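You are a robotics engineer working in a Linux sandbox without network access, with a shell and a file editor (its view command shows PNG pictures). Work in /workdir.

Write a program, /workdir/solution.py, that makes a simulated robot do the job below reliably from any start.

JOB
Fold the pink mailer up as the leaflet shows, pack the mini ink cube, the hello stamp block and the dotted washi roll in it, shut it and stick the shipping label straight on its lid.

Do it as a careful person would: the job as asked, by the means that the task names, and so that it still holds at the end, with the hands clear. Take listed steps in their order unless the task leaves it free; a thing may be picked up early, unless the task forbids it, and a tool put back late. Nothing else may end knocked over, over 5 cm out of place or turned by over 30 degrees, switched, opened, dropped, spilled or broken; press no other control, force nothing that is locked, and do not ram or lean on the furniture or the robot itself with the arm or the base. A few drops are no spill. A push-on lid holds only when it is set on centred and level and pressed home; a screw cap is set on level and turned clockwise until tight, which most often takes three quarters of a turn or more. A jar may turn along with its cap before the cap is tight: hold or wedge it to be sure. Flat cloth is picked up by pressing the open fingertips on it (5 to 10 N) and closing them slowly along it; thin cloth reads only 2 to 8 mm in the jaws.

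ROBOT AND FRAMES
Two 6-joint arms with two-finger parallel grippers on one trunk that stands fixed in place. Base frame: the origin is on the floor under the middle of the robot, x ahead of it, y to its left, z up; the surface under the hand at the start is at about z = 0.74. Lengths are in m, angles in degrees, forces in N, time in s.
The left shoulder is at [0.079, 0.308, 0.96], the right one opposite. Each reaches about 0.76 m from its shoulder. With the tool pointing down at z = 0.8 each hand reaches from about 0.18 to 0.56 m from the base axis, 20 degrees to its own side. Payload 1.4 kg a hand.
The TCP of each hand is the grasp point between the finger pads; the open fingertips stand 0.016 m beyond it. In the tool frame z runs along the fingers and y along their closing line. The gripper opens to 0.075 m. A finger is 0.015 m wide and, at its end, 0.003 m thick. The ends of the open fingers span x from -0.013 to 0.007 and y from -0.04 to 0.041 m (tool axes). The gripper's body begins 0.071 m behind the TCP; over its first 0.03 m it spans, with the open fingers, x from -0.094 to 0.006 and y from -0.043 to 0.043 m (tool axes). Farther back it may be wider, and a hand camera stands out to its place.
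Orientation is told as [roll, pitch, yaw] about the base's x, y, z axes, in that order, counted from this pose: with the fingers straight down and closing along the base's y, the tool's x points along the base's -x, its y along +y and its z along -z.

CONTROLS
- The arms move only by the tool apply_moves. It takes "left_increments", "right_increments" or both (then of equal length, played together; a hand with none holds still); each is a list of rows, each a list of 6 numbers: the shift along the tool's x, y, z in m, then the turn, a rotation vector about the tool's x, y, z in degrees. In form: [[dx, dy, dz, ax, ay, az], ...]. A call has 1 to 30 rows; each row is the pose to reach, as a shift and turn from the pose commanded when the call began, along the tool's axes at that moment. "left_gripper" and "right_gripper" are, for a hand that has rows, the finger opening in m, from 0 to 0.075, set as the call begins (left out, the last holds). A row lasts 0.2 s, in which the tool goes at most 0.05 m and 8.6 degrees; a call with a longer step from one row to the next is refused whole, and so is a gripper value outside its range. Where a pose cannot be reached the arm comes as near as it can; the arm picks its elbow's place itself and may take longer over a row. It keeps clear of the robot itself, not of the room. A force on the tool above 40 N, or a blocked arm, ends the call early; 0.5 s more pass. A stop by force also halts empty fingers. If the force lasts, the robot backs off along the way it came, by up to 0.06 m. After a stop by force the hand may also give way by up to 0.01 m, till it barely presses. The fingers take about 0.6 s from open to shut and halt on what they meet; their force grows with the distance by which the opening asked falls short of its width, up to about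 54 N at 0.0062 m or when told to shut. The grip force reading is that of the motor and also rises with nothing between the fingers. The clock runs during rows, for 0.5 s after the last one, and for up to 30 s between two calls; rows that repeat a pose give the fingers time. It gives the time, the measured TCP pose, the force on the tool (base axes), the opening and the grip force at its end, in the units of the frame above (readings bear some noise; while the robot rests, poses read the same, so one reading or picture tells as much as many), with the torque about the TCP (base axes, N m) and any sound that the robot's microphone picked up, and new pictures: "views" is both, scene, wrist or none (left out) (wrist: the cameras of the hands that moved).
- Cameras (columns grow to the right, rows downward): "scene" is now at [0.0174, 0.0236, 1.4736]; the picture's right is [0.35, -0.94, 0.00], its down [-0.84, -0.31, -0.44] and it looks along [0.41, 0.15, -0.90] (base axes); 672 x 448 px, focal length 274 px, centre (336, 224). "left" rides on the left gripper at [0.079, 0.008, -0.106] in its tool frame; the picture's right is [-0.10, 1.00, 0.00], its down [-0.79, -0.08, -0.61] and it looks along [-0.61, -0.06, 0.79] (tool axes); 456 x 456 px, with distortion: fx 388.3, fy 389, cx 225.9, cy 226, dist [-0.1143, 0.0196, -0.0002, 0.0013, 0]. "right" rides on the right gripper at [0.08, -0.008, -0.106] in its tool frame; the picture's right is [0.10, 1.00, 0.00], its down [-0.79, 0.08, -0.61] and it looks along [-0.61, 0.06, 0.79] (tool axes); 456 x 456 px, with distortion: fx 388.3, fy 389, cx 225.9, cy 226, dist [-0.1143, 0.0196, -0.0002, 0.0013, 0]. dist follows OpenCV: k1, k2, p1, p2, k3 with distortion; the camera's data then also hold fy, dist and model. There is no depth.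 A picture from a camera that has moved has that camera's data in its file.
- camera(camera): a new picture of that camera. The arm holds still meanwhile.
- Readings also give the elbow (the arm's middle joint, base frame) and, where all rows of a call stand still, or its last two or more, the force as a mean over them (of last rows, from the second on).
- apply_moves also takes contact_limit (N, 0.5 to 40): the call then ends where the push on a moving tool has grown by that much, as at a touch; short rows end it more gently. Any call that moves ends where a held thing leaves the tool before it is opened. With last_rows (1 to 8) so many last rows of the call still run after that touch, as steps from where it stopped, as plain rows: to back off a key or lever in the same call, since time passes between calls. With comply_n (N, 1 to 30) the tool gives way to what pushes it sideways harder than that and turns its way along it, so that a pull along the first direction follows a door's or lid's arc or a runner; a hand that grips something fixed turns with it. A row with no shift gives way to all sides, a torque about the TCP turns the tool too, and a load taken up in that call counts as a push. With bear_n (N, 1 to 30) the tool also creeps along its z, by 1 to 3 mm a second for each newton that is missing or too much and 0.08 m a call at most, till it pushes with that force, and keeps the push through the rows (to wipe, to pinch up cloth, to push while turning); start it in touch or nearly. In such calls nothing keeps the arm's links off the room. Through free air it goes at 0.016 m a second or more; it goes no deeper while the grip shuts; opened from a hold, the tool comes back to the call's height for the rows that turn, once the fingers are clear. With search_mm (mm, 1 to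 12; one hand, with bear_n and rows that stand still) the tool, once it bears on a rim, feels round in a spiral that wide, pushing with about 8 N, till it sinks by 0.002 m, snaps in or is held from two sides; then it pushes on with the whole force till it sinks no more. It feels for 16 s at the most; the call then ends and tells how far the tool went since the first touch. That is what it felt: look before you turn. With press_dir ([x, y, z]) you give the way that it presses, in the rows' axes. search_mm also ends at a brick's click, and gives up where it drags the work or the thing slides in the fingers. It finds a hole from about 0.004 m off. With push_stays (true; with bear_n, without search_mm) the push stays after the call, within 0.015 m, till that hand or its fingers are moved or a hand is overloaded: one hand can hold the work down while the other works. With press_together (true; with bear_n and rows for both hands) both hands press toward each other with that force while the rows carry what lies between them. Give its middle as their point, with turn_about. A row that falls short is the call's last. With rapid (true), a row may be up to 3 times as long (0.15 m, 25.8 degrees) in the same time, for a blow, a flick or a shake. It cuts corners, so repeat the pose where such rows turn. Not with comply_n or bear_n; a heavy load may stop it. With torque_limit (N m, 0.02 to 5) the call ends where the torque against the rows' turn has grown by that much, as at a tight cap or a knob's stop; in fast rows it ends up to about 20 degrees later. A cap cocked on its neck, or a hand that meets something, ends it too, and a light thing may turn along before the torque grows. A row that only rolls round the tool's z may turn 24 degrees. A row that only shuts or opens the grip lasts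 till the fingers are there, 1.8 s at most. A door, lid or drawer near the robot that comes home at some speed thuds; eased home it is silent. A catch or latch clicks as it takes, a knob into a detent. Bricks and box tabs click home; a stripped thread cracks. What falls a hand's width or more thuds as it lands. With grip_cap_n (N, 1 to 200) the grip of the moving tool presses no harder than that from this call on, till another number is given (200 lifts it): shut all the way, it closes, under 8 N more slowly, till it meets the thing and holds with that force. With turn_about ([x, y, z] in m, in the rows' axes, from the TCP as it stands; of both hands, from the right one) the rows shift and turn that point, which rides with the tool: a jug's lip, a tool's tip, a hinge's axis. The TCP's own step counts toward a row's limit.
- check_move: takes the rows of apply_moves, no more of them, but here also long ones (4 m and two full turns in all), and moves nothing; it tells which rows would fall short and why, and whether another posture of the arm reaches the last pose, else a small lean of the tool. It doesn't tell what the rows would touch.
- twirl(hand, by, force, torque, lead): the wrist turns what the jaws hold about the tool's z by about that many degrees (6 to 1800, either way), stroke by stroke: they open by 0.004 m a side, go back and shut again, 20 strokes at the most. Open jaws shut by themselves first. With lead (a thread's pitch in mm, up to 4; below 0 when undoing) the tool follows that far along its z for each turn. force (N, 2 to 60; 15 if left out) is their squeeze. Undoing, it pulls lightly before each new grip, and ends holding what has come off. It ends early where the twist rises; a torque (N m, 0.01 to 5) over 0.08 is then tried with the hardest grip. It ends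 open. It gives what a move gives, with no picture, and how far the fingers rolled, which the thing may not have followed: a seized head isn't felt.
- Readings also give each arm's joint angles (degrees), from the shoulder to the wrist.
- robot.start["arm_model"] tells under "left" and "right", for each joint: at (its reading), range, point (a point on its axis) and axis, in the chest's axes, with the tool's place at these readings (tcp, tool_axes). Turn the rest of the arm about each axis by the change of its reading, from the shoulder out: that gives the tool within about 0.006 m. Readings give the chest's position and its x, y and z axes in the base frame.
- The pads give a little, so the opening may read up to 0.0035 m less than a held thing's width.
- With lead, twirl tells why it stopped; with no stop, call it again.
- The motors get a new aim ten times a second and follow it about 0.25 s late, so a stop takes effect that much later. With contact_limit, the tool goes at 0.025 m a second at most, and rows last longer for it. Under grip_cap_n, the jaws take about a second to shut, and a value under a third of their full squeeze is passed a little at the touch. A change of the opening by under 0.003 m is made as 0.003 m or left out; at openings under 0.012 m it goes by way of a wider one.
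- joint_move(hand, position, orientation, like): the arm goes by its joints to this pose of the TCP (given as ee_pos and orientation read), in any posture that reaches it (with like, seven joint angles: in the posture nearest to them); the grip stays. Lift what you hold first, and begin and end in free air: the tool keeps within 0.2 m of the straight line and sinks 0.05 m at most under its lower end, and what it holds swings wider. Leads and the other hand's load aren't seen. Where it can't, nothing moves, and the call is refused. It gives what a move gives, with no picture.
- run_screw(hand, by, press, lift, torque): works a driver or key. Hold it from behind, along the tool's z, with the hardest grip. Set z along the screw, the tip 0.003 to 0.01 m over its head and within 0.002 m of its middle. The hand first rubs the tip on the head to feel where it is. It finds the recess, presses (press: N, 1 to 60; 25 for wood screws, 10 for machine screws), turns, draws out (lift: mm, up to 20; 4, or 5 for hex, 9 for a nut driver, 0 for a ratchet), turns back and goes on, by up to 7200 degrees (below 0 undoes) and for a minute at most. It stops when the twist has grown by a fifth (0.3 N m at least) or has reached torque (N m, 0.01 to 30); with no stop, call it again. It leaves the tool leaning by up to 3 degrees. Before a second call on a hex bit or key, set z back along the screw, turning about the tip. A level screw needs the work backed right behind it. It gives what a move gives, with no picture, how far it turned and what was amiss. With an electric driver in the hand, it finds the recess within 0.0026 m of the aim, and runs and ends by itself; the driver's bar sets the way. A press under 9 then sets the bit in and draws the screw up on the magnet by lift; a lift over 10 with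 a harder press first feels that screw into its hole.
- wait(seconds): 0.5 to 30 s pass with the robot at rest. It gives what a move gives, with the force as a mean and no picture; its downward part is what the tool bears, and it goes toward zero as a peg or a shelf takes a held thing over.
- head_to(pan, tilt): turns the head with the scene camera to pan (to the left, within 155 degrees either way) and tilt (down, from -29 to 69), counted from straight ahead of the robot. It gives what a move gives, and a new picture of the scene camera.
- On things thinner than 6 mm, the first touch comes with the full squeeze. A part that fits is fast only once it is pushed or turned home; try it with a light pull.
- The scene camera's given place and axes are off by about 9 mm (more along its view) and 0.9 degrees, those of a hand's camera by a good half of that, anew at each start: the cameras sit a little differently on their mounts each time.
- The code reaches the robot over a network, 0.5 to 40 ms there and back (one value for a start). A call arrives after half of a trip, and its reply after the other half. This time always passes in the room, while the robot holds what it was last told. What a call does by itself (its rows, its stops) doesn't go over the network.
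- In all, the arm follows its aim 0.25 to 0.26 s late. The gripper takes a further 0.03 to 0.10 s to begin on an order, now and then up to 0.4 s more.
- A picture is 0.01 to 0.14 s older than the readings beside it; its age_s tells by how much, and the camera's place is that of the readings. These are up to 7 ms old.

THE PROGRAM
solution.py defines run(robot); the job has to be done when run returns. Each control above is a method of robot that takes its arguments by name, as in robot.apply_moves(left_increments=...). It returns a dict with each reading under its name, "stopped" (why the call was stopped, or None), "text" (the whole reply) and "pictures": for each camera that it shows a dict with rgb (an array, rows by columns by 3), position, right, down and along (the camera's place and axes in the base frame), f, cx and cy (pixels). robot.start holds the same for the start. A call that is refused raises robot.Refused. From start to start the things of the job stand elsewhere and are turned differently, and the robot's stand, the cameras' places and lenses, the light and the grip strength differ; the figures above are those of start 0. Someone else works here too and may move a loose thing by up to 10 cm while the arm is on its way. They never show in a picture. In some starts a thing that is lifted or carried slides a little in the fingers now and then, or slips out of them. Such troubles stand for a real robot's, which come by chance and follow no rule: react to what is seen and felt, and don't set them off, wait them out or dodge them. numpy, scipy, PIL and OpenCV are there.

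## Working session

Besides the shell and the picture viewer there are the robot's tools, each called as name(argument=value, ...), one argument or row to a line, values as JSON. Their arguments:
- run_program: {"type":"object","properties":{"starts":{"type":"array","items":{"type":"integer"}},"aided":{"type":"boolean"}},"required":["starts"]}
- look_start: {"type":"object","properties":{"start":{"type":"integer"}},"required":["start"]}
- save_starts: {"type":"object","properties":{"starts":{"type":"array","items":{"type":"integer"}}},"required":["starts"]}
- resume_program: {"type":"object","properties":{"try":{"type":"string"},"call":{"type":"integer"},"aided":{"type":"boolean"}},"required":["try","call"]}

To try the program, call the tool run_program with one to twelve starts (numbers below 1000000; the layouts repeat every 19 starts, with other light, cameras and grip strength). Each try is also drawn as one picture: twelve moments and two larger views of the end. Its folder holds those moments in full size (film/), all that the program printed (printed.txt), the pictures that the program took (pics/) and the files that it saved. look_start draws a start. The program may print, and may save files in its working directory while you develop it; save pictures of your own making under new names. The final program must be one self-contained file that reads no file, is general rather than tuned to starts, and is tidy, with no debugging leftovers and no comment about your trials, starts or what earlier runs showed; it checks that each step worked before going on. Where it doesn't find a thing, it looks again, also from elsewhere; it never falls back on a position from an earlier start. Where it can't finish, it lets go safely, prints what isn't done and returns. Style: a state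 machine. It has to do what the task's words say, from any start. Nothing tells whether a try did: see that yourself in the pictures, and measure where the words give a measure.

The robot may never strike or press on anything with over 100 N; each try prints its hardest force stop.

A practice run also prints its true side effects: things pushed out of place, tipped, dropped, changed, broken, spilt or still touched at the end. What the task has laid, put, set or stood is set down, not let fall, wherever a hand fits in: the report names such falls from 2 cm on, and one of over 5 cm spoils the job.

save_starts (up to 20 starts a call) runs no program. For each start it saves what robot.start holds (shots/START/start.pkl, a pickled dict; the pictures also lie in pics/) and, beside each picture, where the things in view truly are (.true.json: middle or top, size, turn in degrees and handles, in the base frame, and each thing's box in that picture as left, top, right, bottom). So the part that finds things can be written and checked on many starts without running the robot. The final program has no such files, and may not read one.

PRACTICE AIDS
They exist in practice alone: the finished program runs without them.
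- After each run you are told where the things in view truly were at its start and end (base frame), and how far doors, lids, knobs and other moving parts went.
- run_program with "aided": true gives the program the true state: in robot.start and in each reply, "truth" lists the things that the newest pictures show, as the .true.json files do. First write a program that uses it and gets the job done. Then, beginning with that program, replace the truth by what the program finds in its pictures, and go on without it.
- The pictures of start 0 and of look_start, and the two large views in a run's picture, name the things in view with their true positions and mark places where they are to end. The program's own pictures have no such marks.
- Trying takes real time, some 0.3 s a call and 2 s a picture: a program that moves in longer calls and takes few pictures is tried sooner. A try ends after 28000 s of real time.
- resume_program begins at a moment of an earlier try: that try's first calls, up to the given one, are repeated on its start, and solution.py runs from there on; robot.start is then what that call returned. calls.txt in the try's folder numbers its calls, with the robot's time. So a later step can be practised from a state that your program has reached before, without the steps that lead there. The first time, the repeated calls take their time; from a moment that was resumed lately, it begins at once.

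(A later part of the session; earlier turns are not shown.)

```bash
cd /workdir && V=press_label W=150 dev/lg 96 659 760 | grep -v look | cut -c1-170
```

```text
[660] let_go r[10 -80 56] e[-1.7 -0.7 -0.9] F[0 0 -0] g0.0/44 W4/4 front:89 back:91 lid:92 flap:88 ro:90 rt:86 ri:94 rbe:89 rw:95 :T376,108,-5 teal:35
[661] let_go r[9 -85 69] e[-2.5 -5.5 -7.1] F[-0 1 1] g0.0/44 W4/3 
[662] travel l[-1 227 123] e[-1.3 1.6 -2.1] F[0 -0 1] g74.9/0 W3/2 
[664] travel r[-18 -324 137] e[-1.1 1.2 0.4] F[2 -0 -2] g30.0/0 W2/4 lo:90 lt:81 li:98 lbe:90 lw:89
[665] find white r [ 380.5 -213.9    0. ] (array([ 385., -212.,   75.]), -90.0, 0)
[666] take_label r[6 -326 73] e[-1.5 -3.1 -2.4] F[-2 1 2] g30.0/0 W3/2 
[667] settle r[8 -325 75] e[0.4 -2.4 -0.1] F[-0 0 0] g30.0/0 W3/4 
[668] settle r[8 -320 77] e[0.3 3 1.8] F[3 -1 -3] g30.0/0 W2/3 
[669] settle r[8 -324 75] e[1.2 -1.2 -0 ] F[-2 1 2] g30.0/0 W2/4 
[670] take_label r[20 -320 80] e[-0.2 1.3 -0.9] F[-1 -0 1] g30.0/0 W3/3 white:385,-212,77,-90
[671] take_label r[15 -321 74] e[-3.6 0.3 -4.1] F[0 -0 1] g15.8/0 W3/2 
[672] take_label r[20 -323 84] e[3.6 -1.3 6.6] F[3 0 -4] g0.3/38 W3/2 white:389,-212,85,-90 t1
[673] take_label r[19 -322 83] e[3.3 -0.8 5.9] F[3 0 -4] g0.3/38 W1/1 white:389,-212,85,-90
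[674] take_label r[29 -321 157] e[0 -0.5 2.3] F[2 -0 -2] g0.3/38 W2/4 white:389,-212,139,-89 t53
[675] take_label r[1 -21 154] e[-1.7 -1 1.3] F[1 0 -1] g0.3/38 W3/9 white:388,88,135,-95 t53
[676] find white s NOT FOUND (array([388.,  88., 135.]), -95.0, 53)
== 676 lay_label right f0 t=980.9
[680] lay_label r[2 -19 120] e[-1.6 0.7 1.2] F[1 -0 -1] g0.3/38 W2/1 lfe:89 white:388,88,101,-94 t53
[681] settle r[2 -20 117] e[-1 0.1 -1.6] F[-0 0 0] g0.3/37 W3/2 white:388,87,99,-94 t53
[682] settle r[4 -21 117] e[1.2 -0.9 -1.8] F[-1 0 1] g0.3/38 W3/4 white:391,86,98,-95 t53
[683] settle r[4 -21 117] e[0.6 -1.1 -1.4] F[-0 0 0] g0.3/37 W3/5 white:390,86,98,-95 t53
[687] lay_label r[4 -18 111] e[0.7 1.8 3.2] F[0 -0 -1] g0.3/38 W2/2 white:391,87,93,-95 t53
[688] settle r[2 -22 105] e[-1.2 -1.7 -2.7] F[0 0 0] g0.3/38 W3/1 white:389,84,87,-95 t53
[689] settle r[3 -20 106] e[-0.3 -0.1 -1.8] F[0 -0 0] g0.3/38 W3/3 white:389,86,87,-95 t53
[690] settle r[4 -19 108] e[1 1.5 1.1] F[0 -0 -0] g0.3/38 W2/4 white:390,88,89,-94 t53
[691] lay_label r[-19 -21 67] e[0.1 -0.7 0.5] F[0 0 -0] g0.3/39 W2/2 white:378,86,67,-94 t6
== 691 leave_label right f0 t=991.3
[692] travel l[26 -24 78] e[-0.2 2 -2 ] F[-0 -0 1] g22.8/0 W0/3 white:378,87,67,-94 t6
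[695] press_on l[23 -20 60] e[-2.6 5.6 -5.1] F[-0 -1 2] g0.0/16 W4/1 
[696] settle l[24 -23 63] e[-2.5 2.9 -2.3] F[0 -0 1] g0.0/16 W3/2 
[697] settle l[26 -26 65] e[0.1 -0.7 -0.2] F[0 0 0] g0.0/16 W5/1 
[698] settle l[24 -25 63] e[-2.3 1.1 -2.7] F[0 0 1] g0.0/16 W7/3 :T376,108,-5 z1 t0 white:378,87,67,-94 t5
[699] press_on l[22 -25 57] e[-4.5 1.2 -0.9] F[1 0 -2] g0.0/16 W6/1 :T376,109,-5 white:378,87,66,-94 t10
[700] press_on l[22 -25 56] e[-3.9 1.3 -1.7] F[0 0 -11] g0.0/16 W14/1 
[701] leave_label r[-25 -21 62] e[1 -0.9 -0.5] F[-0 -0 0] g10.2/0 W13/3 lid:91 white:374,87,63,-94 t17
[702] leave_label r[-77 -21 60] e[0.9 -1.6 -3.1] F[-0 0 1] g10.2/0 W15/5 white:373,87,56,-94 t5
[703] let_go l[21 -24 56] e[-4.6 2.3 -1.1] F[1 -0 0] g0.0/16 W6/3 white:373,87,55,-94 t2
[704] let_go l[22 -24 73] e[-4.2 1.5 -4.7] F[0 0 2] g0.0/16 W2/4 white:373,87,54,-94 t3
[706] travel l[-1 226 124] e[-0.8 1 -1.3] F[0 -0 1] g74.6/0 W4/5 
[708] travel r[-77 -20 98] e[1 0.2 -3.4] F[-1 -0 1] g0.0/26 W4/1 
[709] travel r[29 -20 100] e[-2.3 -0.1 -0.6] F[0 0 0] g0.0/26 W3/5 
[710] travel r[29 -20 81] e[-1.7 0.2 -0.2] F[0 0 0] g0.0/26 W3/2 
== 731 finish right f0 t=1056.5
[732] travel l[-130 335 201] e[3 3.2 1.1] F[-0 -1 -1] g74.6/0 W3/2 
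[733] travel r[-59 -460 200] e[-0.1 -0 -0.1] F[0 0 0] g74.6/0 W3/3 
[735] find white s [368.9  85.5  -4.3] (array([373.,  87.,  54.]), -94.0, 3)
[735] find white s [367.5  85.1  -4.3] (array([373.,  87.,  54.]), -94.0, 3)
== 735 done right f0 t=1065.8
!! The mailer is folded, packed, shut and labelled.
== 735 END None t=1065.8
[736] end W3/3 front:89 back:91 lid:91 flap:88 lo:90 lt:81 li:98 lw:89 ro:90 rt:86 ri:94 rw:95 white:373,87,54,-94 t3
```

```bash
cd /workdir && dev/py dev/build.py dev fail=6 && rm -rf old/src_097 && cp -r src old/src_097
```

```text
(no output)
```

run_program(
  starts=[159,163,166,167,168,169,170],
  aided=true,
)

```text
start 159: the program ran to its end; ended at 1120 s after 801 calls; force stops 0; side effects: none; picture: runs/097_start159/film.png
truly, at the start (base frame, m): pink mailer middle [0.256, 0.02, 0.75], turned -90.0 degrees; mini ink cube middle [0.497, 0.242, 0.758], turned 91.0 degrees; pink mailer inside top [0.26, 0.02, 0.752], turned -90.0 degrees; hello stamp block middle [0.347, 0.23, 0.758], turned -2.0 degrees; dotted washi roll middle [0.482, 0.121, 0.757], turned -74.0 degrees; shipping label middle [0.344, -0.296, 0.824], turned -90.0 degrees; pink mailer right back ear middle [0.332, -0.083, 0.75], turned to 0.0 degrees (shut 90.0, open 0.0); pink mailer right outer wall middle [0.255, -0.09, 0.75], turned to 0.0 degrees (shut 90.0, open 0.0); pink mailer right wall top middle [0.255, -0.12, 0.75], turned to -0.0 degrees (shut 90.0, open 0.0); pink mailer left inner wall middle [0.257, 0.189, 0.75], turned to -0.0 degrees (shut 90.0, open 0.0); pink mailer right inner wall middle [0.254, -0.149, 0.75], turned to -0.0 degrees (shut 90.0, open 0.0); pink mailer right lid wing middle [0.41, -0.072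, 0.75], turned to 0.0 degrees (shut 90.0, open 0.0); pink mailer left wall top middle [0.257, 0.16, 0.75], turned to -0.0 degrees (shut 90.0, open 0.0); pink mailer left back ear middle [0.333, 0.122, 0.75], turned to 0.0 degrees (shut 90.0, open 0.0); pink mailer back wall middle [0.334, 0.019, 0.75], turned to -0.0 degrees (shut 90.0, open 0.0); green project mat middle [0.331, 0.019, 0.744], turned -90.0 degrees
truly, at the end (base frame, m): shipping label middle [0.367, 0.011, 0.803], turned -88.0 degrees; label feeder middle [0.389, -0.296, 0.786], turned -91.0 degrees; pink mailer left wall top middle [0.363, 0.11, 0.804], turned to 80.2 degrees (shut 90.0, open 0.0); pink mailer left inner wall middle [0.363, 0.106, 0.779], turned to 98.9 degrees (shut 90.0, open 0.0); pink mailer right wall top middle [0.368, -0.05, 0.804], turned to 80.2 degrees (shut 90.0, open 0.0); pink mailer right outer wall middle [0.368, -0.053, 0.777], turned to 89.6 degrees (shut 90.0, open 0.0); pink mailer right inner wall middle [0.368, -0.046, 0.779], turned to 98.9 degrees (shut 90.0, open 0.0); pink mailer right lid wing middle [0.369, -0.041, 0.782], turned to 94.1 degrees (shut 90.0, open 0.0); pink mailer lid middle [0.366, 0.03, 0.801], turned to 91.5 degrees (shut 90.0, open 0.0); pink mailer front wall middle [0.314, 0.028, 0.777], turned to 89.3 degrees (shut 90.0, open 0.0); pink mailer tuck flap middle [0.317, 0.028, 0.776], turned to 88.0 degrees (shut 90.0, open 0.0)
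truly, parts that move: pink mailer right back ear turns from 90 (shut) to 0 (open) degrees: 0 at the start, -1.1 to 156.5 on the way, 90.1 at the end; pink mailer right outer wall turns from 90 (shut) to 0 (open) degrees: 0 at the start, 0 to 90.5 on the way, 89.6 at the end; pink mailer right wall top turns from 90 (shut) to 0 (open) degrees: -0 at the start, -0.3 to 99.1 on the way, 80.2 at the end; pink mailer left inner wall turns from 90 (shut) to 0 (open) degrees: -0 at the start, -0 to 109.8 on the way, 98.9 at the end; pink mailer right inner wall turns from 90 (shut) to 0 (open) degrees: -0 at the start, -0 to 110.6 on the way, 98.9 at the end; pink mailer right lid wing turns from 90 (shut) to 0 (open) degrees: 0 at the start, 0 to 158.2 on the way, 94.1 at the end; pink mailer left wall top turns from 90 (shut) to 0 (open) degrees: -0 at the start, -0 to 96.9 on the way, 80.2 at the end; pink mailer left back ear turns from 90 (shut) to 0 (open) degrees: 0 at the start, -14.9 to 153 on the way, 89.4 at the end
make_room: the ink cube has been moved
The mailer is folded, packed, shut and labelled.

start 163: the program ran to its end; ended at 1082 s after 748 calls; force stops 0; side effects: none; picture: runs/097_start163/film.png
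truly, at the start (base frame, m): pink mailer middle [0.319, -0.081, 0.75], turned -97.0 degrees; mini ink cube middle [0.203, 0.204, 0.758], turned -34.0 degrees; pink mailer inside top [0.323, -0.081, 0.752], turned -97.0 degrees; hello stamp block middle [0.421, 0.188, 0.758], turned 83.0 degrees; dotted washi roll middle [0.3, 0.301, 0.757], turned 8.0 degrees; shipping label middle [0.381, -0.309, 0.824], turned -92.0 degrees; pink mailer left inner wall middle [0.34, 0.087, 0.75], turned to -0.0 degrees (shut 90.0, open 0.0); pink mailer left wall top middle [0.336, 0.058, 0.75], turned to -0.0 degrees (shut 90.0, open 0.0); pink mailer left outer wall middle [0.333, 0.029, 0.75], turned to 0.0 degrees (shut 90.0, open 0.0); pink mailer left front ear middle [0.256, 0.03, 0.75], turned to -0.0 degrees (shut 90.0, open 0.0); pink mailer front wall middle [0.242, -0.071, 0.75], turned to 0.0 degrees (shut 90.0, open 0.0); pink mailer right front ear middle [0.231, -0.173, 0.75], turned to -0.0 degrees (shut 90.0, open 0.0); green project mat middle [0.374, 0.007, 0.744], turned -92.0 degrees; pink mailer right outer wall middle [0.306, -0.19, 0.75], turned to 0.0 degrees (shut 90.0, open 0.0); pink mailer left back ear middle [0.408, 0.012, 0.75], turned to 0.0 degrees (shut 90.0, open 0.0); pink mailer right wall top middle [0.302, -0.219, 0.75], turned to -0.0 degrees (shut 90.0, open 0.0)
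truly, at the end (base frame, m): shipping label middle [0.356, 0.0, 0.803], turned -92.0 degrees; label feeder middle [0.426, -0.31, 0.786], turned -92.0 degrees; pink mailer left wall top middle [0.361, 0.099, 0.804], turned to 79.9 degrees (shut 90.0, open 0.0); pink mailer left inner wall middle [0.361, 0.095, 0.779], turned to 99.2 degrees (shut 90.0, open 0.0); pink mailer right wall top middle [0.355, -0.061, 0.804], turned to 80.1 degrees (shut 90.0, open 0.0); pink mailer right outer wall middle [0.355, -0.065, 0.777], turned to 89.6 degrees (shut 90.0, open 0.0); pink mailer right inner wall middle [0.355, -0.057, 0.779], turned to 99.0 degrees (shut 90.0, open 0.0); pink mailer lid middle [0.358, 0.019, 0.801], turned to 91.4 degrees (shut 90.0, open 0.0); pink mailer front wall middle [0.306, 0.021, 0.777], turned to 89.3 degrees (shut 90.0, open 0.0); pink mailer tuck flap middle [0.309, 0.021, 0.776], turned to 88.1 degrees (shut 90.0, open 0.0)
truly, parts that move: pink mailer left inner wall turns from 90 (shut) to 0 (open) degrees: -0 at the start, -0 to 110.7 on the way, 99.2 at the end; pink mailer left wall top turns from 90 (shut) to 0 (open) degrees: -0 at the start, -0 to 98.8 on the way, 79.9 at the end; pink mailer left outer wall turns from 90 (shut) to 0 (open) degrees: 0 at the start, 0 to 90.5 on the way, 89.6 at the end; pink mailer left front ear turns from 90 (shut) to 0 (open) degrees: -0 at the start, -0 to 151.6 on the way, 89.4 at the end; pink mailer front wall turns from 90 (shut) to 0 (open) degrees: 0 at the start, 0 to 91.1 on the way, 89.3 at the end; pink mailer right front ear turns from 90 (shut) to 0 (open) degrees: -0 at the start, -0 to 154.9 on the way, 89.4 at the end; pink mailer right outer wall turns from 90 (shut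) to 0 (open) degrees: 0 at the start, -0.1 to 90.5 on the way, 89.6 at the end; pink mailer left back ear turns from 90 (shut) to 0 (open) degrees: 0 at the start, -20.1 to 153.1 on the way, 89.4 at the end
make_room: the ink cube is not where it was
The mailer is folded, packed, shut and labelled.

start 166: the program ran to its end; ended at 1017 s after 693 calls; force stops 0; side effects: none; picture: runs/097_start166/film.png
truly, at the start (base frame, m): pink mailer middle [0.477, 0.015, 0.75], turned -149.0 degrees; mini ink cube middle [0.322, 0.148, 0.758], turned -54.0 degrees; pink mailer inside top [0.479, 0.012, 0.752], turned -149.0 degrees; hello stamp block middle [0.491, 0.21, 0.758], turned 96.0 degrees; shipping label middle [0.477, -0.369, 0.824], turned -91.0 degrees; pink mailer right inner wall middle [0.333, -0.072, 0.75], turned to -0.0 degrees (shut 90.0, open 0.0); pink mailer right wall top middle [0.357, -0.057, 0.75], turned to -0.0 degrees (shut 90.0, open 0.0); pink mailer right outer wall middle [0.383, -0.041, 0.75], turned to 0.0 degrees (shut 90.0, open 0.0); pink mailer right back ear middle [0.429, -0.103, 0.75], turned to 0.0 degrees (shut 90.0, open 0.0); pink mailer right front ear middle [0.35, 0.028, 0.75], turned to -0.0 degrees (shut 90.0, open 0.0); pink mailer right lid wing middle [0.479, -0.165, 0.75], turned to 0.0 degrees (shut 90.0, open 0.0); green project mat middle [0.468, -0.054, 0.744], turned -91.0 degrees; pink mailer front wall middle [0.437, 0.082, 0.75], turned to 0.0 degrees (shut 90.0, open 0.0); pink mailer back wall middle [0.518, -0.052, 0.75], turned to -0.0 degrees (shut 90.0, open 0.0); pink mailer lid middle [0.557, -0.117, 0.75], turned to -0.0 degrees (shut 90.0, open 0.0); pink mailer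 left front ear middle [0.525, 0.134, 0.75], turned to -0.0 degrees (shut 90.0, open 0.0)
truly, at the end (base frame, m): shipping label middle [0.364, -0.019, 0.803], turned -91.0 degrees; label feeder middle [0.522, -0.37, 0.786], turned -91.0 degrees; pink mailer left wall top middle [0.366, 0.079, 0.804], turned to 80.1 degrees (shut 90.0, open 0.0); pink mailer left outer wall middle [0.366, 0.082, 0.777], turned to 89.6 degrees (shut 90.0, open 0.0); pink mailer left inner wall middle [0.366, 0.075, 0.779], turned to 99.0 degrees (shut 90.0, open 0.0); pink mailer right wall top middle [0.363, -0.082, 0.804], turned to 81.3 degrees (shut 90.0, open 0.0); pink mailer right outer wall middle [0.363, -0.085, 0.777], turned to 89.5 degrees (shut 90.0, open 0.0); pink mailer right inner wall middle [0.363, -0.078, 0.779], turned to 97.8 degrees (shut 90.0, open 0.0); pink mailer right lid wing middle [0.364, -0.072, 0.782], turned to 95.0 degrees (shut 90.0, open 0.0); pink mailer lid middle [0.365, -0.002, 0.801], turned to 91.5 degrees (shut 90.0, open 0.0); pink mailer front wall middle [0.313, -0.001, 0.777], turned to 89.3 degrees (shut 90.0, open 0.0); pink mailer tuck flap middle [0.316, -0.001, 0.776], turned to 88.0 degrees (shut 90.0, open 0.0)
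truly, parts that move: pink mailer right inner wall turns from 90 (shut) to 0 (open) degrees: -0 at the start, -0 to 110.4 on the way, 97.8 at the end; pink mailer right wall top turns from 90 (shut) to 0 (open) degrees: -0 at the start, -0.2 to 99.4 on the way, 81.3 at the end; pink mailer right outer wall turns from 90 (shut) to 0 (open) degrees: 0 at the start, -0.1 to 90.5 on the way, 89.5 at the end; pink mailer right back ear turns from 90 (shut) to 0 (open) degrees: 0 at the start, -7.6 to 154.1 on the way, 90.2 at the end; pink mailer right front ear turns from 90 (shut) to 0 (open) degrees: -0 at the start, -0 to 155.6 on the way, 89.4 at the end; pink mailer right lid wing turns from 90 (shut) to 0 (open) degrees: 0 at the start, 0 to 159.8 on the way, 95 at the end; pink mailer front wall turns from 90 (shut) to 0 (open) degrees: 0 at the start, 0 to 91.1 on the way, 89.3 at the end; pink mailer back wall turns from 90 (shut) to 0 (open) degrees: -0 at the start, -0 to 145.7 on the way, 91.2 at the end
The mailer is folded, packed, shut and labelled.

start 167: the program ran to its end; ended at 1160 s after 813 calls; force stops 0; side effects: none; picture: runs/097_start167/film.png
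truly, at the start (base frame, m): pink mailer middle [0.424, -0.052, 0.75], turned 121.0 degrees; mini ink cube middle [0.198, 0.212, 0.758], turned 45.0 degrees; pink mailer inside top [0.42, -0.055, 0.752], turned 121.0 degrees; hello stamp block middle [0.294, 0.18, 0.758], turned -162.0 degrees; dotted washi roll middle [0.42, 0.172, 0.757], turned -10.0 degrees; shipping label middle [0.383, -0.375, 0.824], turned -91.0 degrees; pink mailer right inner wall middle [0.336, 0.092, 0.75], turned to -0.0 degrees (shut 90.0, open 0.0); pink mailer lid middle [0.291, -0.132, 0.75], turned to -0.0 degrees (shut 90.0, open 0.0); pink mailer right lid wing middle [0.244, -0.055, 0.75], turned to 0.0 degrees (shut 90.0, open 0.0); pink mailer right wall top middle [0.351, 0.067, 0.75], turned to -0.0 degrees (shut 90.0, open 0.0); pink mailer tuck flap middle [0.229, -0.17, 0.75], turned to -0.0 degrees (shut 90.0, open 0.0); pink mailer back wall middle [0.357, -0.093, 0.75], turned to -0.0 degrees (shut 90.0, open 0.0); pink mailer right outer wall middle [0.367, 0.042, 0.75], turned to 0.0 degrees (shut 90.0, open 0.0); pink mailer right back ear middle [0.305, -0.004, 0.75], turned to 0.0 degrees (shut 90.0, open 0.0); green project mat middle [0.374, -0.06, 0.744], turned -91.0 degrees; pink mailer left lid wing middle [0.338, -0.211, 0.75], turned to 0.0 degrees (shut 90.0, open 0.0)
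truly, at the end (base frame, m): shipping label middle [0.361, -0.082, 0.803], turned -90.0 degrees; label feeder middle [0.428, -0.376, 0.786], turned -91.0 degrees; pink mailer right wall top middle [0.362, -0.141, 0.804], turned to 80.7 degrees (shut 90.0, open 0.0); pink mailer right outer wall middle [0.362, -0.144, 0.777], turned to 89.5 degrees (shut 90.0, open 0.0); pink mailer right inner wall middle [0.362, -0.137, 0.779], turned to 98.4 degrees (shut 90.0, open 0.0); pink mailer left wall top middle [0.362, 0.02, 0.804], turned to 80.2 degrees (shut 90.0, open 0.0); pink mailer left outer wall middle [0.362, 0.023, 0.777], turned to 89.6 degrees (shut 90.0, open 0.0); pink mailer lid middle [0.362, -0.061, 0.801], turned to 91.4 degrees (shut 90.0, open 0.0); pink mailer front wall middle [0.31, -0.06, 0.777], turned to 89.2 degrees (shut 90.0, open 0.0); pink mailer tuck flap middle [0.313, -0.06, 0.776], turned to 88.1 degrees (shut 90.0, open 0.0)
truly, parts that move: pink mailer right inner wall turns from 90 (shut) to 0 (open) degrees: -0 at the start, -0 to 109.9 on the way, 98.4 at the end; pink mailer lid turns from 90 (shut) to 0 (open) degrees: -0 at the start, -9.3 to 91.5 on the way, 91.4 at the end; pink mailer right lid wing turns from 90 (shut) to 0 (open) degrees: 0 at the start, 0 to 158 on the way, 93.7 at the end; pink mailer right wall top turns from 90 (shut) to 0 (open) degrees: -0 at the start, -0.2 to 99.2 on the way, 80.7 at the end; pink mailer tuck flap turns from 90 (shut) to 0 (open) degrees: -0 at the start, -0 to 115.3 on the way, 88.1 at the end; pink mailer back wall turns from 90 (shut) to 0 (open) degrees: -0 at the start, -0 to 145.5 on the way, 91.3 at the end; pink mailer right outer wall turns from 90 (shut) to 0 (open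) degrees: 0 at the start, 0 to 90.5 on the way, 89.5 at the end; pink mailer right back ear turns from 90 (shut) to 0 (open) degrees: 0 at the start, -7.4 to 154.6 on the way, 89.5 at the end
pack: the ink cube is not where it was put
finish: the label is not straight in its place
finish: the label is not straight in its place
finish: the label is not straight in its place
finish: the label is not straight in its place
Not done: sticking the label on

start 168: the program ran to its end; ended at 258 s after 183 calls; force stops 1, the hardest at 40 N; side effects: none; picture: runs/097_start168/film.png
truly, at the start (base frame, m): pink mailer middle [0.437, 0.053, 0.75], turned 154.0 degrees; mini ink cube middle [0.251, 0.228, 0.758], turned 41.0 degrees; pink mailer inside top [0.435, 0.049, 0.752], turned 154.0 degrees; hello stamp block middle [0.445, 0.405, 0.758], turned 101.0 degrees; dotted washi roll middle [0.523, 0.264, 0.757], turned -74.0 degrees; shipping label middle [0.428, -0.281, 0.824], turned -92.0 degrees; pink mailer right lid wing middle [0.287, -0.047, 0.75], turned to 0.0 degrees (shut 90.0, open 0.0); pink mailer right back ear middle [0.311, 0.029, 0.75], turned to 0.0 degrees (shut 90.0, open 0.0); pink mailer lid middle [0.369, -0.086, 0.75], turned to -0.0 degrees (shut 90.0, open 0.0); pink mailer back wall middle [0.402, -0.017, 0.75], turned to -0.0 degrees (shut 90.0, open 0.0); pink mailer right front ear middle [0.378, 0.167, 0.75], turned to -0.0 degrees (shut 90.0, open 0.0); pink mailer right outer wall middle [0.338, 0.101, 0.75], turned to 0.0 degrees (shut 90.0, open 0.0); pink mailer right wall top middle [0.311, 0.114, 0.75], turned to -0.0 degrees (shut 90.0, open 0.0); pink mailer tuck flap middle [0.337, -0.151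, 0.75], turned to -0.0 degrees (shut 90.0, open 0.0); pink mailer right inner wall middle [0.285, 0.127, 0.75], turned to -0.0 degrees (shut 90.0, open 0.0); green project mat middle [0.421, 0.034, 0.744], turned -92.0 degrees
truly, at the end (base frame, m): pink mailer middle [0.297, -0.003, 0.75], turned -80.0 degrees; mini ink cube middle [0.396, 0.32, 0.758], turned 91.0 degrees; pink mailer inside top [0.301, -0.002, 0.752], turned -80.0 degrees; hello stamp block middle [0.445, 0.405, 0.758], turned 101.0 degrees; dotted washi roll middle [0.512, 0.277, 0.757], turned -72.0 degrees; shipping label middle [0.428, -0.281, 0.824], turned -92.0 degrees; label feeder middle [0.473, -0.283, 0.786], turned -92.0 degrees; pink mailer right inner wall middle [0.328, -0.169, 0.752], turned to 0.9 degrees (shut 90.0, open 0.0); pink mailer right wall top middle [0.322, -0.141, 0.751], turned to 1.0 degrees (shut 90.0, open 0.0); pink mailer right front ear middle [0.24, -0.117, 0.751], turned to 1.2 degrees (shut 90.0, open 0.0); pink mailer left inner wall middle [0.267, 0.163, 0.751], turned to 0.0 degrees (shut 90.0, open 0.0); pink mailer right outer wall middle [0.317, -0.111, 0.751], turned to 0.2 degrees (shut 90.0, open 0.0); pink mailer left wall top middle [0.272, 0.135, 0.751], turned to -0.0 degrees (shut 90.0, open 0.0); pink mailer right back ear middle [0.388, -0.09, 0.761], turned to 0.1 degrees (shut 90.0, open 0.0); pink mailer left back ear middle [0.352, 0.111, 0.761], turned to 0.0 degrees (shut 90.0, open 0.0); pink mailer left outer wall middle [0.277, 0.105, 0.751], turned to 0.0 degrees (shut 90.0, open 0.0)
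truly, parts that move: pink mailer right lid wing turns from 90 (shut) to 0 (open) degrees: 0 at the start, 0 to 0 on the way, 0 at the end; pink mailer right back ear turns from 90 (shut) to 0 (open) degrees: 0 at the start, 0 to 0.1 on the way, 0.1 at the end; pink mailer lid turns from 90 (shut) to 0 (open) degrees: -0 at the start, -0.1 to 11.5 on the way, 0.2 at the end; pink mailer back wall turns from 90 (shut) to 0 (open) degrees: -0 at the start, -0 to 61.4 on the way, 25.8 at the end; pink mailer right front ear turns from 90 (shut) to 0 (open) degrees: -0 at the start, -0 to 1.7 on the way, 1.2 at the end; pink mailer right outer wall turns from 90 (shut) to 0 (open) degrees: 0 at the start, 0 to 2.8 on the way, 0.2 at the end; pink mailer right wall top turns from 90 (shut) to 0 (open) degrees: -0 at the start, -0 to 1.2 on the way, 1 at the end; pink mailer tuck flap turns from 90 (shut) to 0 (open) degrees: -0 at the start, -0 to 1.2 on the way, 1.2 at the end
raise_lid: a move was cut short (stopped in row 22 (right hand): the force on the tool passed its limit at 40 N (the readings are from after the stop); the commanded pose is now the measured one)
raise_lid: the mailer does not look as expected
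raise_lid: the mailer does not look as expected
raise_lid: the mailer does not look as expected
Not done: folding the mailer up, packing it, shutting it, sticking the label on

start 169: the program ran to its end; ended at 345 s after 199 calls; force stops 0; side effects: none; picture: runs/097_start169/film.png
truly, at the start (base frame, m): pink mailer middle [0.356, 0.047, 0.75], turned -38.0 degrees; mini ink cube middle [0.216, 0.363, 0.758], turned 49.0 degrees; pink mailer inside top [0.359, 0.05, 0.752], turned -38.0 degrees; hello stamp block middle [0.359, 0.422, 0.758], turned 49.0 degrees; dotted washi roll middle [0.475, 0.342, 0.757], turned 177.0 degrees; shipping label middle [0.385, -0.231, 0.824], turned -90.0 degrees; pink mailer left lid wing middle [0.38, 0.226, 0.75], turned to 0.0 degrees (shut 90.0, open 0.0); pink mailer front wall middle [0.308, -0.014, 0.75], turned to 0.0 degrees (shut 90.0, open 0.0); pink mailer left back ear middle [0.323, 0.171, 0.75], turned to 0.0 degrees (shut 90.0, open 0.0); pink mailer left front ear middle [0.229, 0.05, 0.75], turned to -0.0 degrees (shut 90.0, open 0.0); pink mailer right front ear middle [0.39, -0.076, 0.75], turned to -0.0 degrees (shut 90.0, open 0.0); pink mailer left inner wall middle [0.223, 0.151, 0.75], turned to -0.0 degrees (shut 90.0, open 0.0); pink mailer left wall top middle [0.246, 0.133, 0.75], turned to -0.0 degrees (shut 90.0, open 0.0); pink mailer left outer wall middle [0.27, 0.115, 0.75], turned to 0.0 degrees (shut 90.0, open 0.0); green project mat middle [0.367, 0.084, 0.744], turned -90.0 degrees; pink mailer lid middle [0.451, 0.169, 0.75], turned to -0.0 degrees (shut 90.0, open 0.0)
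truly, at the end (base frame, m): pink mailer middle [0.356, 0.047, 0.75], turned -38.0 degrees; mini ink cube middle [0.216, 0.363, 0.758], turned 49.0 degrees; pink mailer inside top [0.359, 0.05, 0.752], turned -38.0 degrees; hello stamp block middle [0.359, 0.422, 0.758], turned 49.0 degrees; dotted washi roll middle [0.475, 0.342, 0.757], turned 177.0 degrees; shipping label middle [0.385, -0.231, 0.824], turned -90.0 degrees; label feeder middle [0.43, -0.231, 0.786], turned -90.0 degrees; pink mailer left lid wing middle [0.38, 0.226, 0.75], turned to 0.0 degrees (shut 90.0, open 0.0); pink mailer left back ear middle [0.323, 0.171, 0.75], turned to 0.0 degrees (shut 90.0, open 0.0); pink mailer left inner wall middle [0.223, 0.151, 0.75], turned to -0.0 degrees (shut 90.0, open 0.0); pink mailer right front ear middle [0.39, -0.076, 0.75], turned to -0.0 degrees (shut 90.0, open 0.0); pink mailer tuck flap middle [0.496, 0.226, 0.75], turned to -0.0 degrees (shut 90.0, open 0.0); pink mailer left wall top middle [0.246, 0.133, 0.75], turned to -0.0 degrees (shut 90.0, open 0.0); pink mailer lid middle [0.451, 0.169, 0.75], turned to -0.0 degrees (shut 90.0, open 0.0); pink mailer left outer wall middle [0.27, 0.115, 0.75], turned to 0.0 degrees (shut 90.0, open 0.0); pink mailer front wall middle [0.308, -0.014, 0.75], turned to 0.0 degrees (shut 90.0, open 0.0)
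truly, parts that move: pink mailer left lid wing turns from 90 (shut) to 0 (open) degrees: 0 at the start, 0 to 0 on the way, 0 at the end; pink mailer front wall turns from 90 (shut) to 0 (open) degrees: 0 at the start, 0 to 0 on the way, 0 at the end; pink mailer left back ear turns from 90 (shut) to 0 (open) degrees: 0 at the start, 0 to 0 on the way, 0 at the end; pink mailer left front ear turns from 90 (shut) to 0 (open) degrees: -0 at the start, -0 to -0 on the way, -0 at the end; pink mailer right front ear turns from 90 (shut) to 0 (open) degrees: -0 at the start, -0 to -0 on the way, -0 at the end; pink mailer left inner wall turns from 90 (shut) to 0 (open) degrees: -0 at the start, -0 to -0 on the way, -0 at the end; pink mailer left wall top turns from 90 (shut) to 0 (open) degrees: -0 at the start, -0 to -0 on the way, -0 at the end; pink mailer left outer wall turns from 90 (shut) to 0 (open) degrees: 0 at the start, 0 to 0 on the way, 0 at the end
calibrate: the right camera does not show its fingertips
calibrate: the right camera does not show its fingertips
calibrate: the right camera does not show its fingertips
calibrate: the right camera does not show its fingertips
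Not done: folding the mailer up, packing it, shutting it, sticking the label on

start 170: the program ran to its end; ended at 1097 s after 783 calls; force stops 0; side effects: none; picture: runs/097_start170/film.png
truly, at the start (base frame, m): pink mailer middle [0.47, 0.014, 0.75], turned -100.0 degrees; mini ink cube middle [0.478, 0.261, 0.758], turned -173.0 degrees; pink mailer inside top [0.474, 0.013, 0.752], turned -100.0 degrees; hello stamp block middle [0.599, 0.241, 0.758], turned -39.0 degrees; dotted washi roll middle [0.341, 0.332, 0.757], turned 127.0 degrees; pink mailer right front ear middle [0.376, -0.073, 0.75], turned to -0.0 degrees (shut 90.0, open 0.0); pink mailer left front ear middle [0.413, 0.128, 0.75], turned to -0.0 degrees (shut 90.0, open 0.0); pink mailer front wall middle [0.394, 0.028, 0.75], turned to 0.0 degrees (shut 90.0, open 0.0); pink mailer right outer wall middle [0.45, -0.094, 0.75], turned to 0.0 degrees (shut 90.0, open 0.0); pink mailer left inner wall middle [0.501, 0.18, 0.75], turned to -0.0 degrees (shut 90.0, open 0.0); pink mailer right wall top middle [0.445, -0.124, 0.75], turned to -0.0 degrees (shut 90.0, open 0.0); pink mailer left wall top middle [0.495, 0.151, 0.75], turned to -0.0 degrees (shut 90.0, open 0.0); pink mailer right inner wall middle [0.439, -0.152, 0.75], turned to -0.0 degrees (shut 90.0, open 0.0); pink mailer left outer wall middle [0.49, 0.122, 0.75], turned to 0.0 degrees (shut 90.0, open 0.0); pink mailer right back ear middle [0.527, -0.101, 0.75], turned to 0.0 degrees (shut 90.0, open 0.0); green project mat middle [0.519, 0.02, 0.744], turned -90.0 degrees
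truly, at the end (base frame, m): shipping label middle [0.399, 0.004, 0.803], turned -91.0 degrees; label feeder middle [0.582, -0.295, 0.786], turned -90.0 degrees; pink mailer left wall top middle [0.401, 0.104, 0.804], turned to 80.3 degrees (shut 90.0, open 0.0); pink mailer left inner wall middle [0.4, 0.1, 0.779], turned to 98.8 degrees (shut 90.0, open 0.0); pink mailer right wall top middle [0.397, -0.057, 0.804], turned to 80.3 degrees (shut 90.0, open 0.0); pink mailer right outer wall middle [0.397, -0.06, 0.777], turned to 89.5 degrees (shut 90.0, open 0.0); pink mailer right inner wall middle [0.398, -0.053, 0.779], turned to 98.8 degrees (shut 90.0, open 0.0)
truly, parts that move: pink mailer right front ear turns from 90 (shut) to 0 (open) degrees: -0 at the start, -0 to 154.3 on the way, 89.4 at the end; pink mailer left front ear turns from 90 (shut) to 0 (open) degrees: -0 at the start, -0 to 147.7 on the way, 89.4 at the end; pink mailer front wall turns from 90 (shut) to 0 (open) degrees: 0 at the start, 0 to 91.2 on the way, 89.3 at the end; pink mailer right outer wall turns from 90 (shut) to 0 (open) degrees: 0 at the start, -0.1 to 90.5 on the way, 89.5 at the end; pink mailer left inner wall turns from 90 (shut) to 0 (open) degrees: -0 at the start, -0 to 110.1 on the way, 98.8 at the end; pink mailer right wall top turns from 90 (shut) to 0 (open) degrees: -0 at the start, -0.2 to 99 on the way, 80.3 at the end; pink mailer left wall top turns from 90 (shut) to 0 (open) degrees: -0 at the start, -0 to 98.4 on the way, 80.3 at the end; pink mailer right inner wall turns from 90 (shut) to 0 (open) degrees: -0 at the start, -0 to 110 on the way, 98.8 at the end
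square_up: the right hand cannot reach [379.  63.   9.]
finish: the label is not straight in its place
finish: the label is not straight in its place
finish: the label is not straight in its place
finish: the label is not straight in its place
Not done: sticking the label on
```

```bash
cd /workdir; dev/lg 97 | cut -c1-700
```

```text
159: 53 make_room l;!the ink cube has been moved;800 done r;!! The mailer is folded, packed, shut and labelled.;

163: 55 make_room l;!the ink cube is not where it was;747 done r;!! The mailer is folded, packed, shut and labelled.;

166: 692 done r;!! The mailer is folded, packed, shut and labelled.;

167: 506 pack r;!the ink cube is not where it was put;776 finish r;!the label is not straight in its place;780 finish right f1;!the label is not straight in its place;788 finish right f2;!the label is not straight in its place;796 finish right f3;!the label is not straight in its place;804 give_up r;!! Not done: sticking the label on;

168: 120 raise_lid l;!a move was cut short (stopped in row 22 (right hand): the force on the tool passed its limit at 40 N (the readings are from after the stop); the commanded pose is now th;149 raise_lid left f1;!the mailer does not look as expected;158 raise_lid left f2;!the mailer does not look as expected;164 raise_lid left f3;!the mailer does not look as expected;173 give_up l;!! Not done: folding the mailer up, packing it, shutting it, sticking the label on;

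169: 6 calibrate l;!the right camera does not show its fingertips;49 calibrate left f1;!the right camera does not show its fingertips;96 calibrate left f2;!the right camera does not show its fingertips;143 calibrate left f3;!the right camera does not show its fingertips;190 give_up l;!! Not done: folding the mailer up, packing it, shutting it, sticking the label on;

170: 117 square_up l;!the right hand cannot reach [379.  63.   9.];746 finish r;!the label is not straight in its place;750 finish right f1;!the label is not straight in its place;758 finish right f2;!the label is not straight in its place;766 finish right f3;!the label is not straight in its place;774 give_up r;!! Not done: sticking the label on;
```

```bash
cd /workdir; W=200 G=find dev/lg 97.167 770 800 | head -8;  W=200 G=find dev/lg 97.170 740 770 | head -8; W=120 G=look dev/lg 97.167 770 790 | head -3; W=120 G=look dev/lg 97.170 740 760 | head -3; W=210 dev/lg 97.168 118 160
```

```text
[780] find white s [386.6 -93.1 -89.8] (array([361., -82.,  54.]), -90.0, 3)
[780] find white s [385.  -92.6 -89.8] (array([361., -82.,  54.]), -90.0, 3)
[788] find white s [386.6 -93.1 -89.8] (array([361., -82.,  54.]), -90.0, 3)
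[788] find white s [385.2 -92.6 -90.2] (array([361., -82.,  54.]), -90.0, 3)
[796] find white s [386.6 -93.1 -89.8] (array([361., -82.,  54.]), -90.0, 3)
[796] find white s [385.2 -92.6 -90.2] (array([361., -82.,  54.]), -90.0, 3)
[750] find white s [428.1 -17.1 -92.2] (array([399.,   4.,  54.]), -91.0, 3)
[750] find white s [426.5 -16.9 -92.2] (array([399.,   4.,  54.]), -91.0, 3)
[758] find white s [428.1 -17.1 -92.2] (array([399.,   4.,  54.]), -91.0, 3)
[758] find white s [426.5 -16.9 -92.2] (array([399.,   4.,  54.]), -91.0, 3)
[766] find white s [428.1 -17.1 -92.2] (array([399.,   4.,  54.]), -91.0, 3)
[766] find white s [426.5 -16.9 -92.2] (array([399.,   4.,  54.]), -91.0, 3)
[779] look s box [360.1 -60.1  -0.6]  agr 0.96 327 front=87(89) back=90 lid=91(91) flap=89(88) lo=89(90) lt=81(80) li=98
[787] look s box [360.1 -60.1  -0.6]  agr 0.95 326 front=87(89) back=90 lid=91(91) flap=89(88) lo=89(90) lt=81(80) li=98
[749] look s box [403.2  17.8  -1.7]  agr 0.96 325 front=88 back=90 lid=91 flap=89 lo=89(90) lt=81(80) li=98(99) lfe=90 
[757] look s box [403.4  17.9  -1.7]  agr 0.95 325 front=88 back=90 lid=91 flap=89 lo=89(90) lt=81(80) li=98(99) lfe=90 
[118] travel l[-89 414 199] e[-0.6 -0.5 -1.1] F[0 -0 1] g74.5/0 W3/1 front:2 back:0 lt:0 li:0 lfe:0
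[119] travel r[-81 -440 200] e[-1 -0.1 0.5] F[0 0 -0] g74.9/0 W3/4 
[120] look s box [354.1  34.   -0.7] T350,36,0 agr 0.97 392 front=-0(2)
== 120 raise_lid left f0 t=181.2
[121] travel r[-0 -38 218] e[-0.2 -0.8 -2.1] F[0 -0 1] g55.9/0 W3/3 front:0
[122] travel r[-1 -38 28] e[-0.9 -0.5 -0.5] F[0 -0 0] g55.9/0 W3/3 
[124] look rs box [353.9  34.   -0.8] T350,36,0 agr 0.94 114/286 
[125] press_on r[-2 -38 12] e[-2.2 -0.5 -2.2] F[0 -1 1] g55.9/0 W4/3 
[129] press_on r[-0 -39 6] e[-0.4 -2 -0.1] F[0 0 -2] g55.9/0 W3/7 back:0
[130] press_on r[-4 -41 1] e[-3.6 -4.2 -4.8] F[0 -0 -22] g55.9/0 W3/25 
[131] travel l[221 45 27] e[0.6 -0.8 1.8] F[0 0 -0] g59.7/0 W6/25 flap:0
[133] look ls box [353.8  34.   -0.8] T350,36,0 agr 0.98 69/248 
[134] pry_lid l[219 45 5] e[-0.6 0.3 -1.6] F[-0 0 0] g59.7/0 W9/26 
[135] pry_lid l[219 44 4] e[-1.3 3.4 -1.3] F[0 -1 -3] g59.7/1 W12/27 
[136] pry_lid l[218 35 5] e[-2.4 -3.1 -1 ] F[0 -5 -2] g60.0/2 W15/25 back:0 :T351,35,-1
[137] pry_lid l[163 34 125] e[-1.7 -4.1 -3.5] F[-1 -4 2] g60.0/2 W7/26 back:40 lid:12
[139] pry_lid l[210 48 63] e[-0.3 0.3 1.2] F[0 -0 -0] g59.7/0 W5/26 back:14
[140] pry_lid l[209 59 95] e[-1.1 1.3 -5.9] F[-0 -0 1] g59.7/0 W2/26 
[143] look lrs box [355.5  33.4  -2. ] T351,35,-1 agr 0.87 25/64/239 front=-1(0) back=13(14) lid=1(-0) lo=-2 lt=-1 li=-1
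[144] travel l[223 85 117] e[-1.6 1.4 -4.4] F[0 -1 0] g19.0/0 W10/26 
[145] travel l[225 86 23] e[0.3 1.7 -0.2] F[0 -1 -0] g0.0/33 W3/26 
[147] look ls box [355.2  33.3  -1.9] T351,35,-1 agr 0.90 0/256 front=-1(0) back=13(14) lid=1(-0) lo=-1
[148] lift_lid l[221 53 14] e[-3.7 0.3 -2.7] F[1 0 0] g0.0/33 W3/25 
  call 149 apply_moves stopped in row 22 (right hand): the force on the tool passed its limit at 40 N (the readings are from after the stop); the commanded pose is now the measured one [-3.5, 1.3, -0.2] [-0.6, 
[149] lift_lid l[122 47 147] e[0 0 0] F[0 0 0] g0.0/34 W4/2 front:1 back:61 lid:9 flap:1 ro:1 rfe:1 :T346,35,1 z3 t1
!! raise_lid: a move was cut short (stopped in row 22 (right hand): the force on the tool passed its limit at 40 N (the readings are from after the stop); the commanded pose is now the measured one)
== 149 raise_lid left f1 t=223.4
[150] back_off l[123 47 147] e[0.4 0.6 0.1] F[-0 -0 -0] g0.0/34 W2/3 
[151] let_go r[-0 -36 7] e[0.4 -0.3 0.1] F[-0 0 -0] g55.9/0 W2/2 
[152] let_go r[-11 -46 15] e[-10.2 -10.7 -12.3] F[0 -0 3] g55.9/0 W2/3 front:2 back:52 lid:6 rfe:2 :T329,22,6 z7 t4
[153] back_off r[-15 -51 11] e[-4.2 -5.3 -4.1] F[0 1 1] g55.9/0 W3/3 ro:2 :T325,17,6 z5 t2
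[154] back_off r[-17 -81 42] e[-7.9 -11 -10.4] F[0 1 3] g55.9/0 W3/3 back:37 lid:3 ro:1 rfe:1 :T304,-2,9 z15 t9
[156] travel r[-6 -42 26] e[-5.8 -4.6 -2.4] F[1 1 -0] g55.9/0 W2/6 back:46 lid:5 ro:3 rt:1 :T312,7,9 z9 t4
[158] look rs box [318.7   7.9   7.8] T312,7,9 z9 t4 agr 0.43 0/216 front=-1(2) back=17~3(46) lid=1(5) flap=-0(1) lo=-1 ro=0(3) rt=0~2(1)
[158] look rs box [318.7   7.9   7.8] T312,7,9 z9 t4 agr 0.43 0/216 front=-1(2) back=17~3(46) lid=1(5) flap=-0(1) lo=-1 ro=0(3) rt=0~2(1)
[158] look rs box [318.7   7.9   7.8] T312,7,9 z9 t4 agr 0.43 0/216 front=-1(2) back=17~3(46) lid=1(5) flap=-0(1) lo=-1 ro=0(3) rt=0~2(1)
!! raise_lid: the mailer does not look as expected
== 158 raise_lid left f2 t=230.6
[159] back_off l[123 48 147] e[0.1 0.8 0.1] F[0 -1 -0] g0.0/33 W4/4 ro:2 :T313,7,9 z9 t4
[160] back_off r[-6 -42 26] e[-0.6 -0.3 0.2] F[0 0 -0] g55.9/0 W3/2 back:45
```

```bash
cd /workdir && grep "call 149" runs/097_start168/log.txt | cut -c1-900; ls runs/097_start168 | grep -v "pkl" | head; ls runs/097_start168/film | head -20; grep -h "force on the tool passed" runs/09*/log.txt runs/08[4-9]*/log.txt | grep call | cut -c1-90; dev/py dev/build.py lib;  dev/py - <<'E'
import sys; sys.path.insert(0,'dev')
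from mv import *
ims=[]
for r,c in (('097_start167/f0780white',(361,-82,54)),('097_start170/f0750white',(399,4,54))):
    D=pickle.load(open(f'runs/{r}.pkl','rb')); v=unplain(D['view'])
    c=v.project(vec(*c)); x0,y0=int(c[0])-70,int(c[1])-60
    for src in (v.rgb, np.uint8(np.dstack([v.tinted('white'),D['a'][0],v.tinted('pink')])*255)):
        ims.append(cv2.resize(np.ascontiguousarray(src[y0:y0+110,x0:x0+130]),None,fx=3,fy=3,interpolation=cv2.INTER_CUBIC))
cv2.imwrite('tmp/m.png',np.hstack(ims)[...,::-1])
E
```

```text
  call 149 apply_moves stopped in row 22 (right hand): the force on the tool passed its limit at 40 N (the readings are from after the stop); the commanded pose is now the measured one [-3.5, 1.3, -0.2] [-0.6, 0.3, 1.4]
calls.txt
film
film.png
log.txt
o0006s.jpg
o0028l.jpg
o0049r.jpg
o0051s.jpg
o0102l.jpg
o0102s.jpg
00_0s.png
01_8s.png
02_45s.png
03_72s.png
04_95s.png
05_109s.png
06_153s.png
07_170s.png
08_189s.png
09_212s.png
10_241s.png
11_258s.png
  call 149 apply_moves stopped in row 22 (right hand): the force on the tool passed its li
  call 370 apply_moves {'stopped': 'stopped in row 1 (left hand): the force on the tool pa
  call 430 apply_moves {'stopped': 'stopped in row 1 (left hand): the force on the tool pa
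  call 370 apply_moves stopped in row 1 (left hand): the force on the tool passed its limi
  call 461 apply_moves stopped in row 1 (left hand): the force on the tool passed its limi
```

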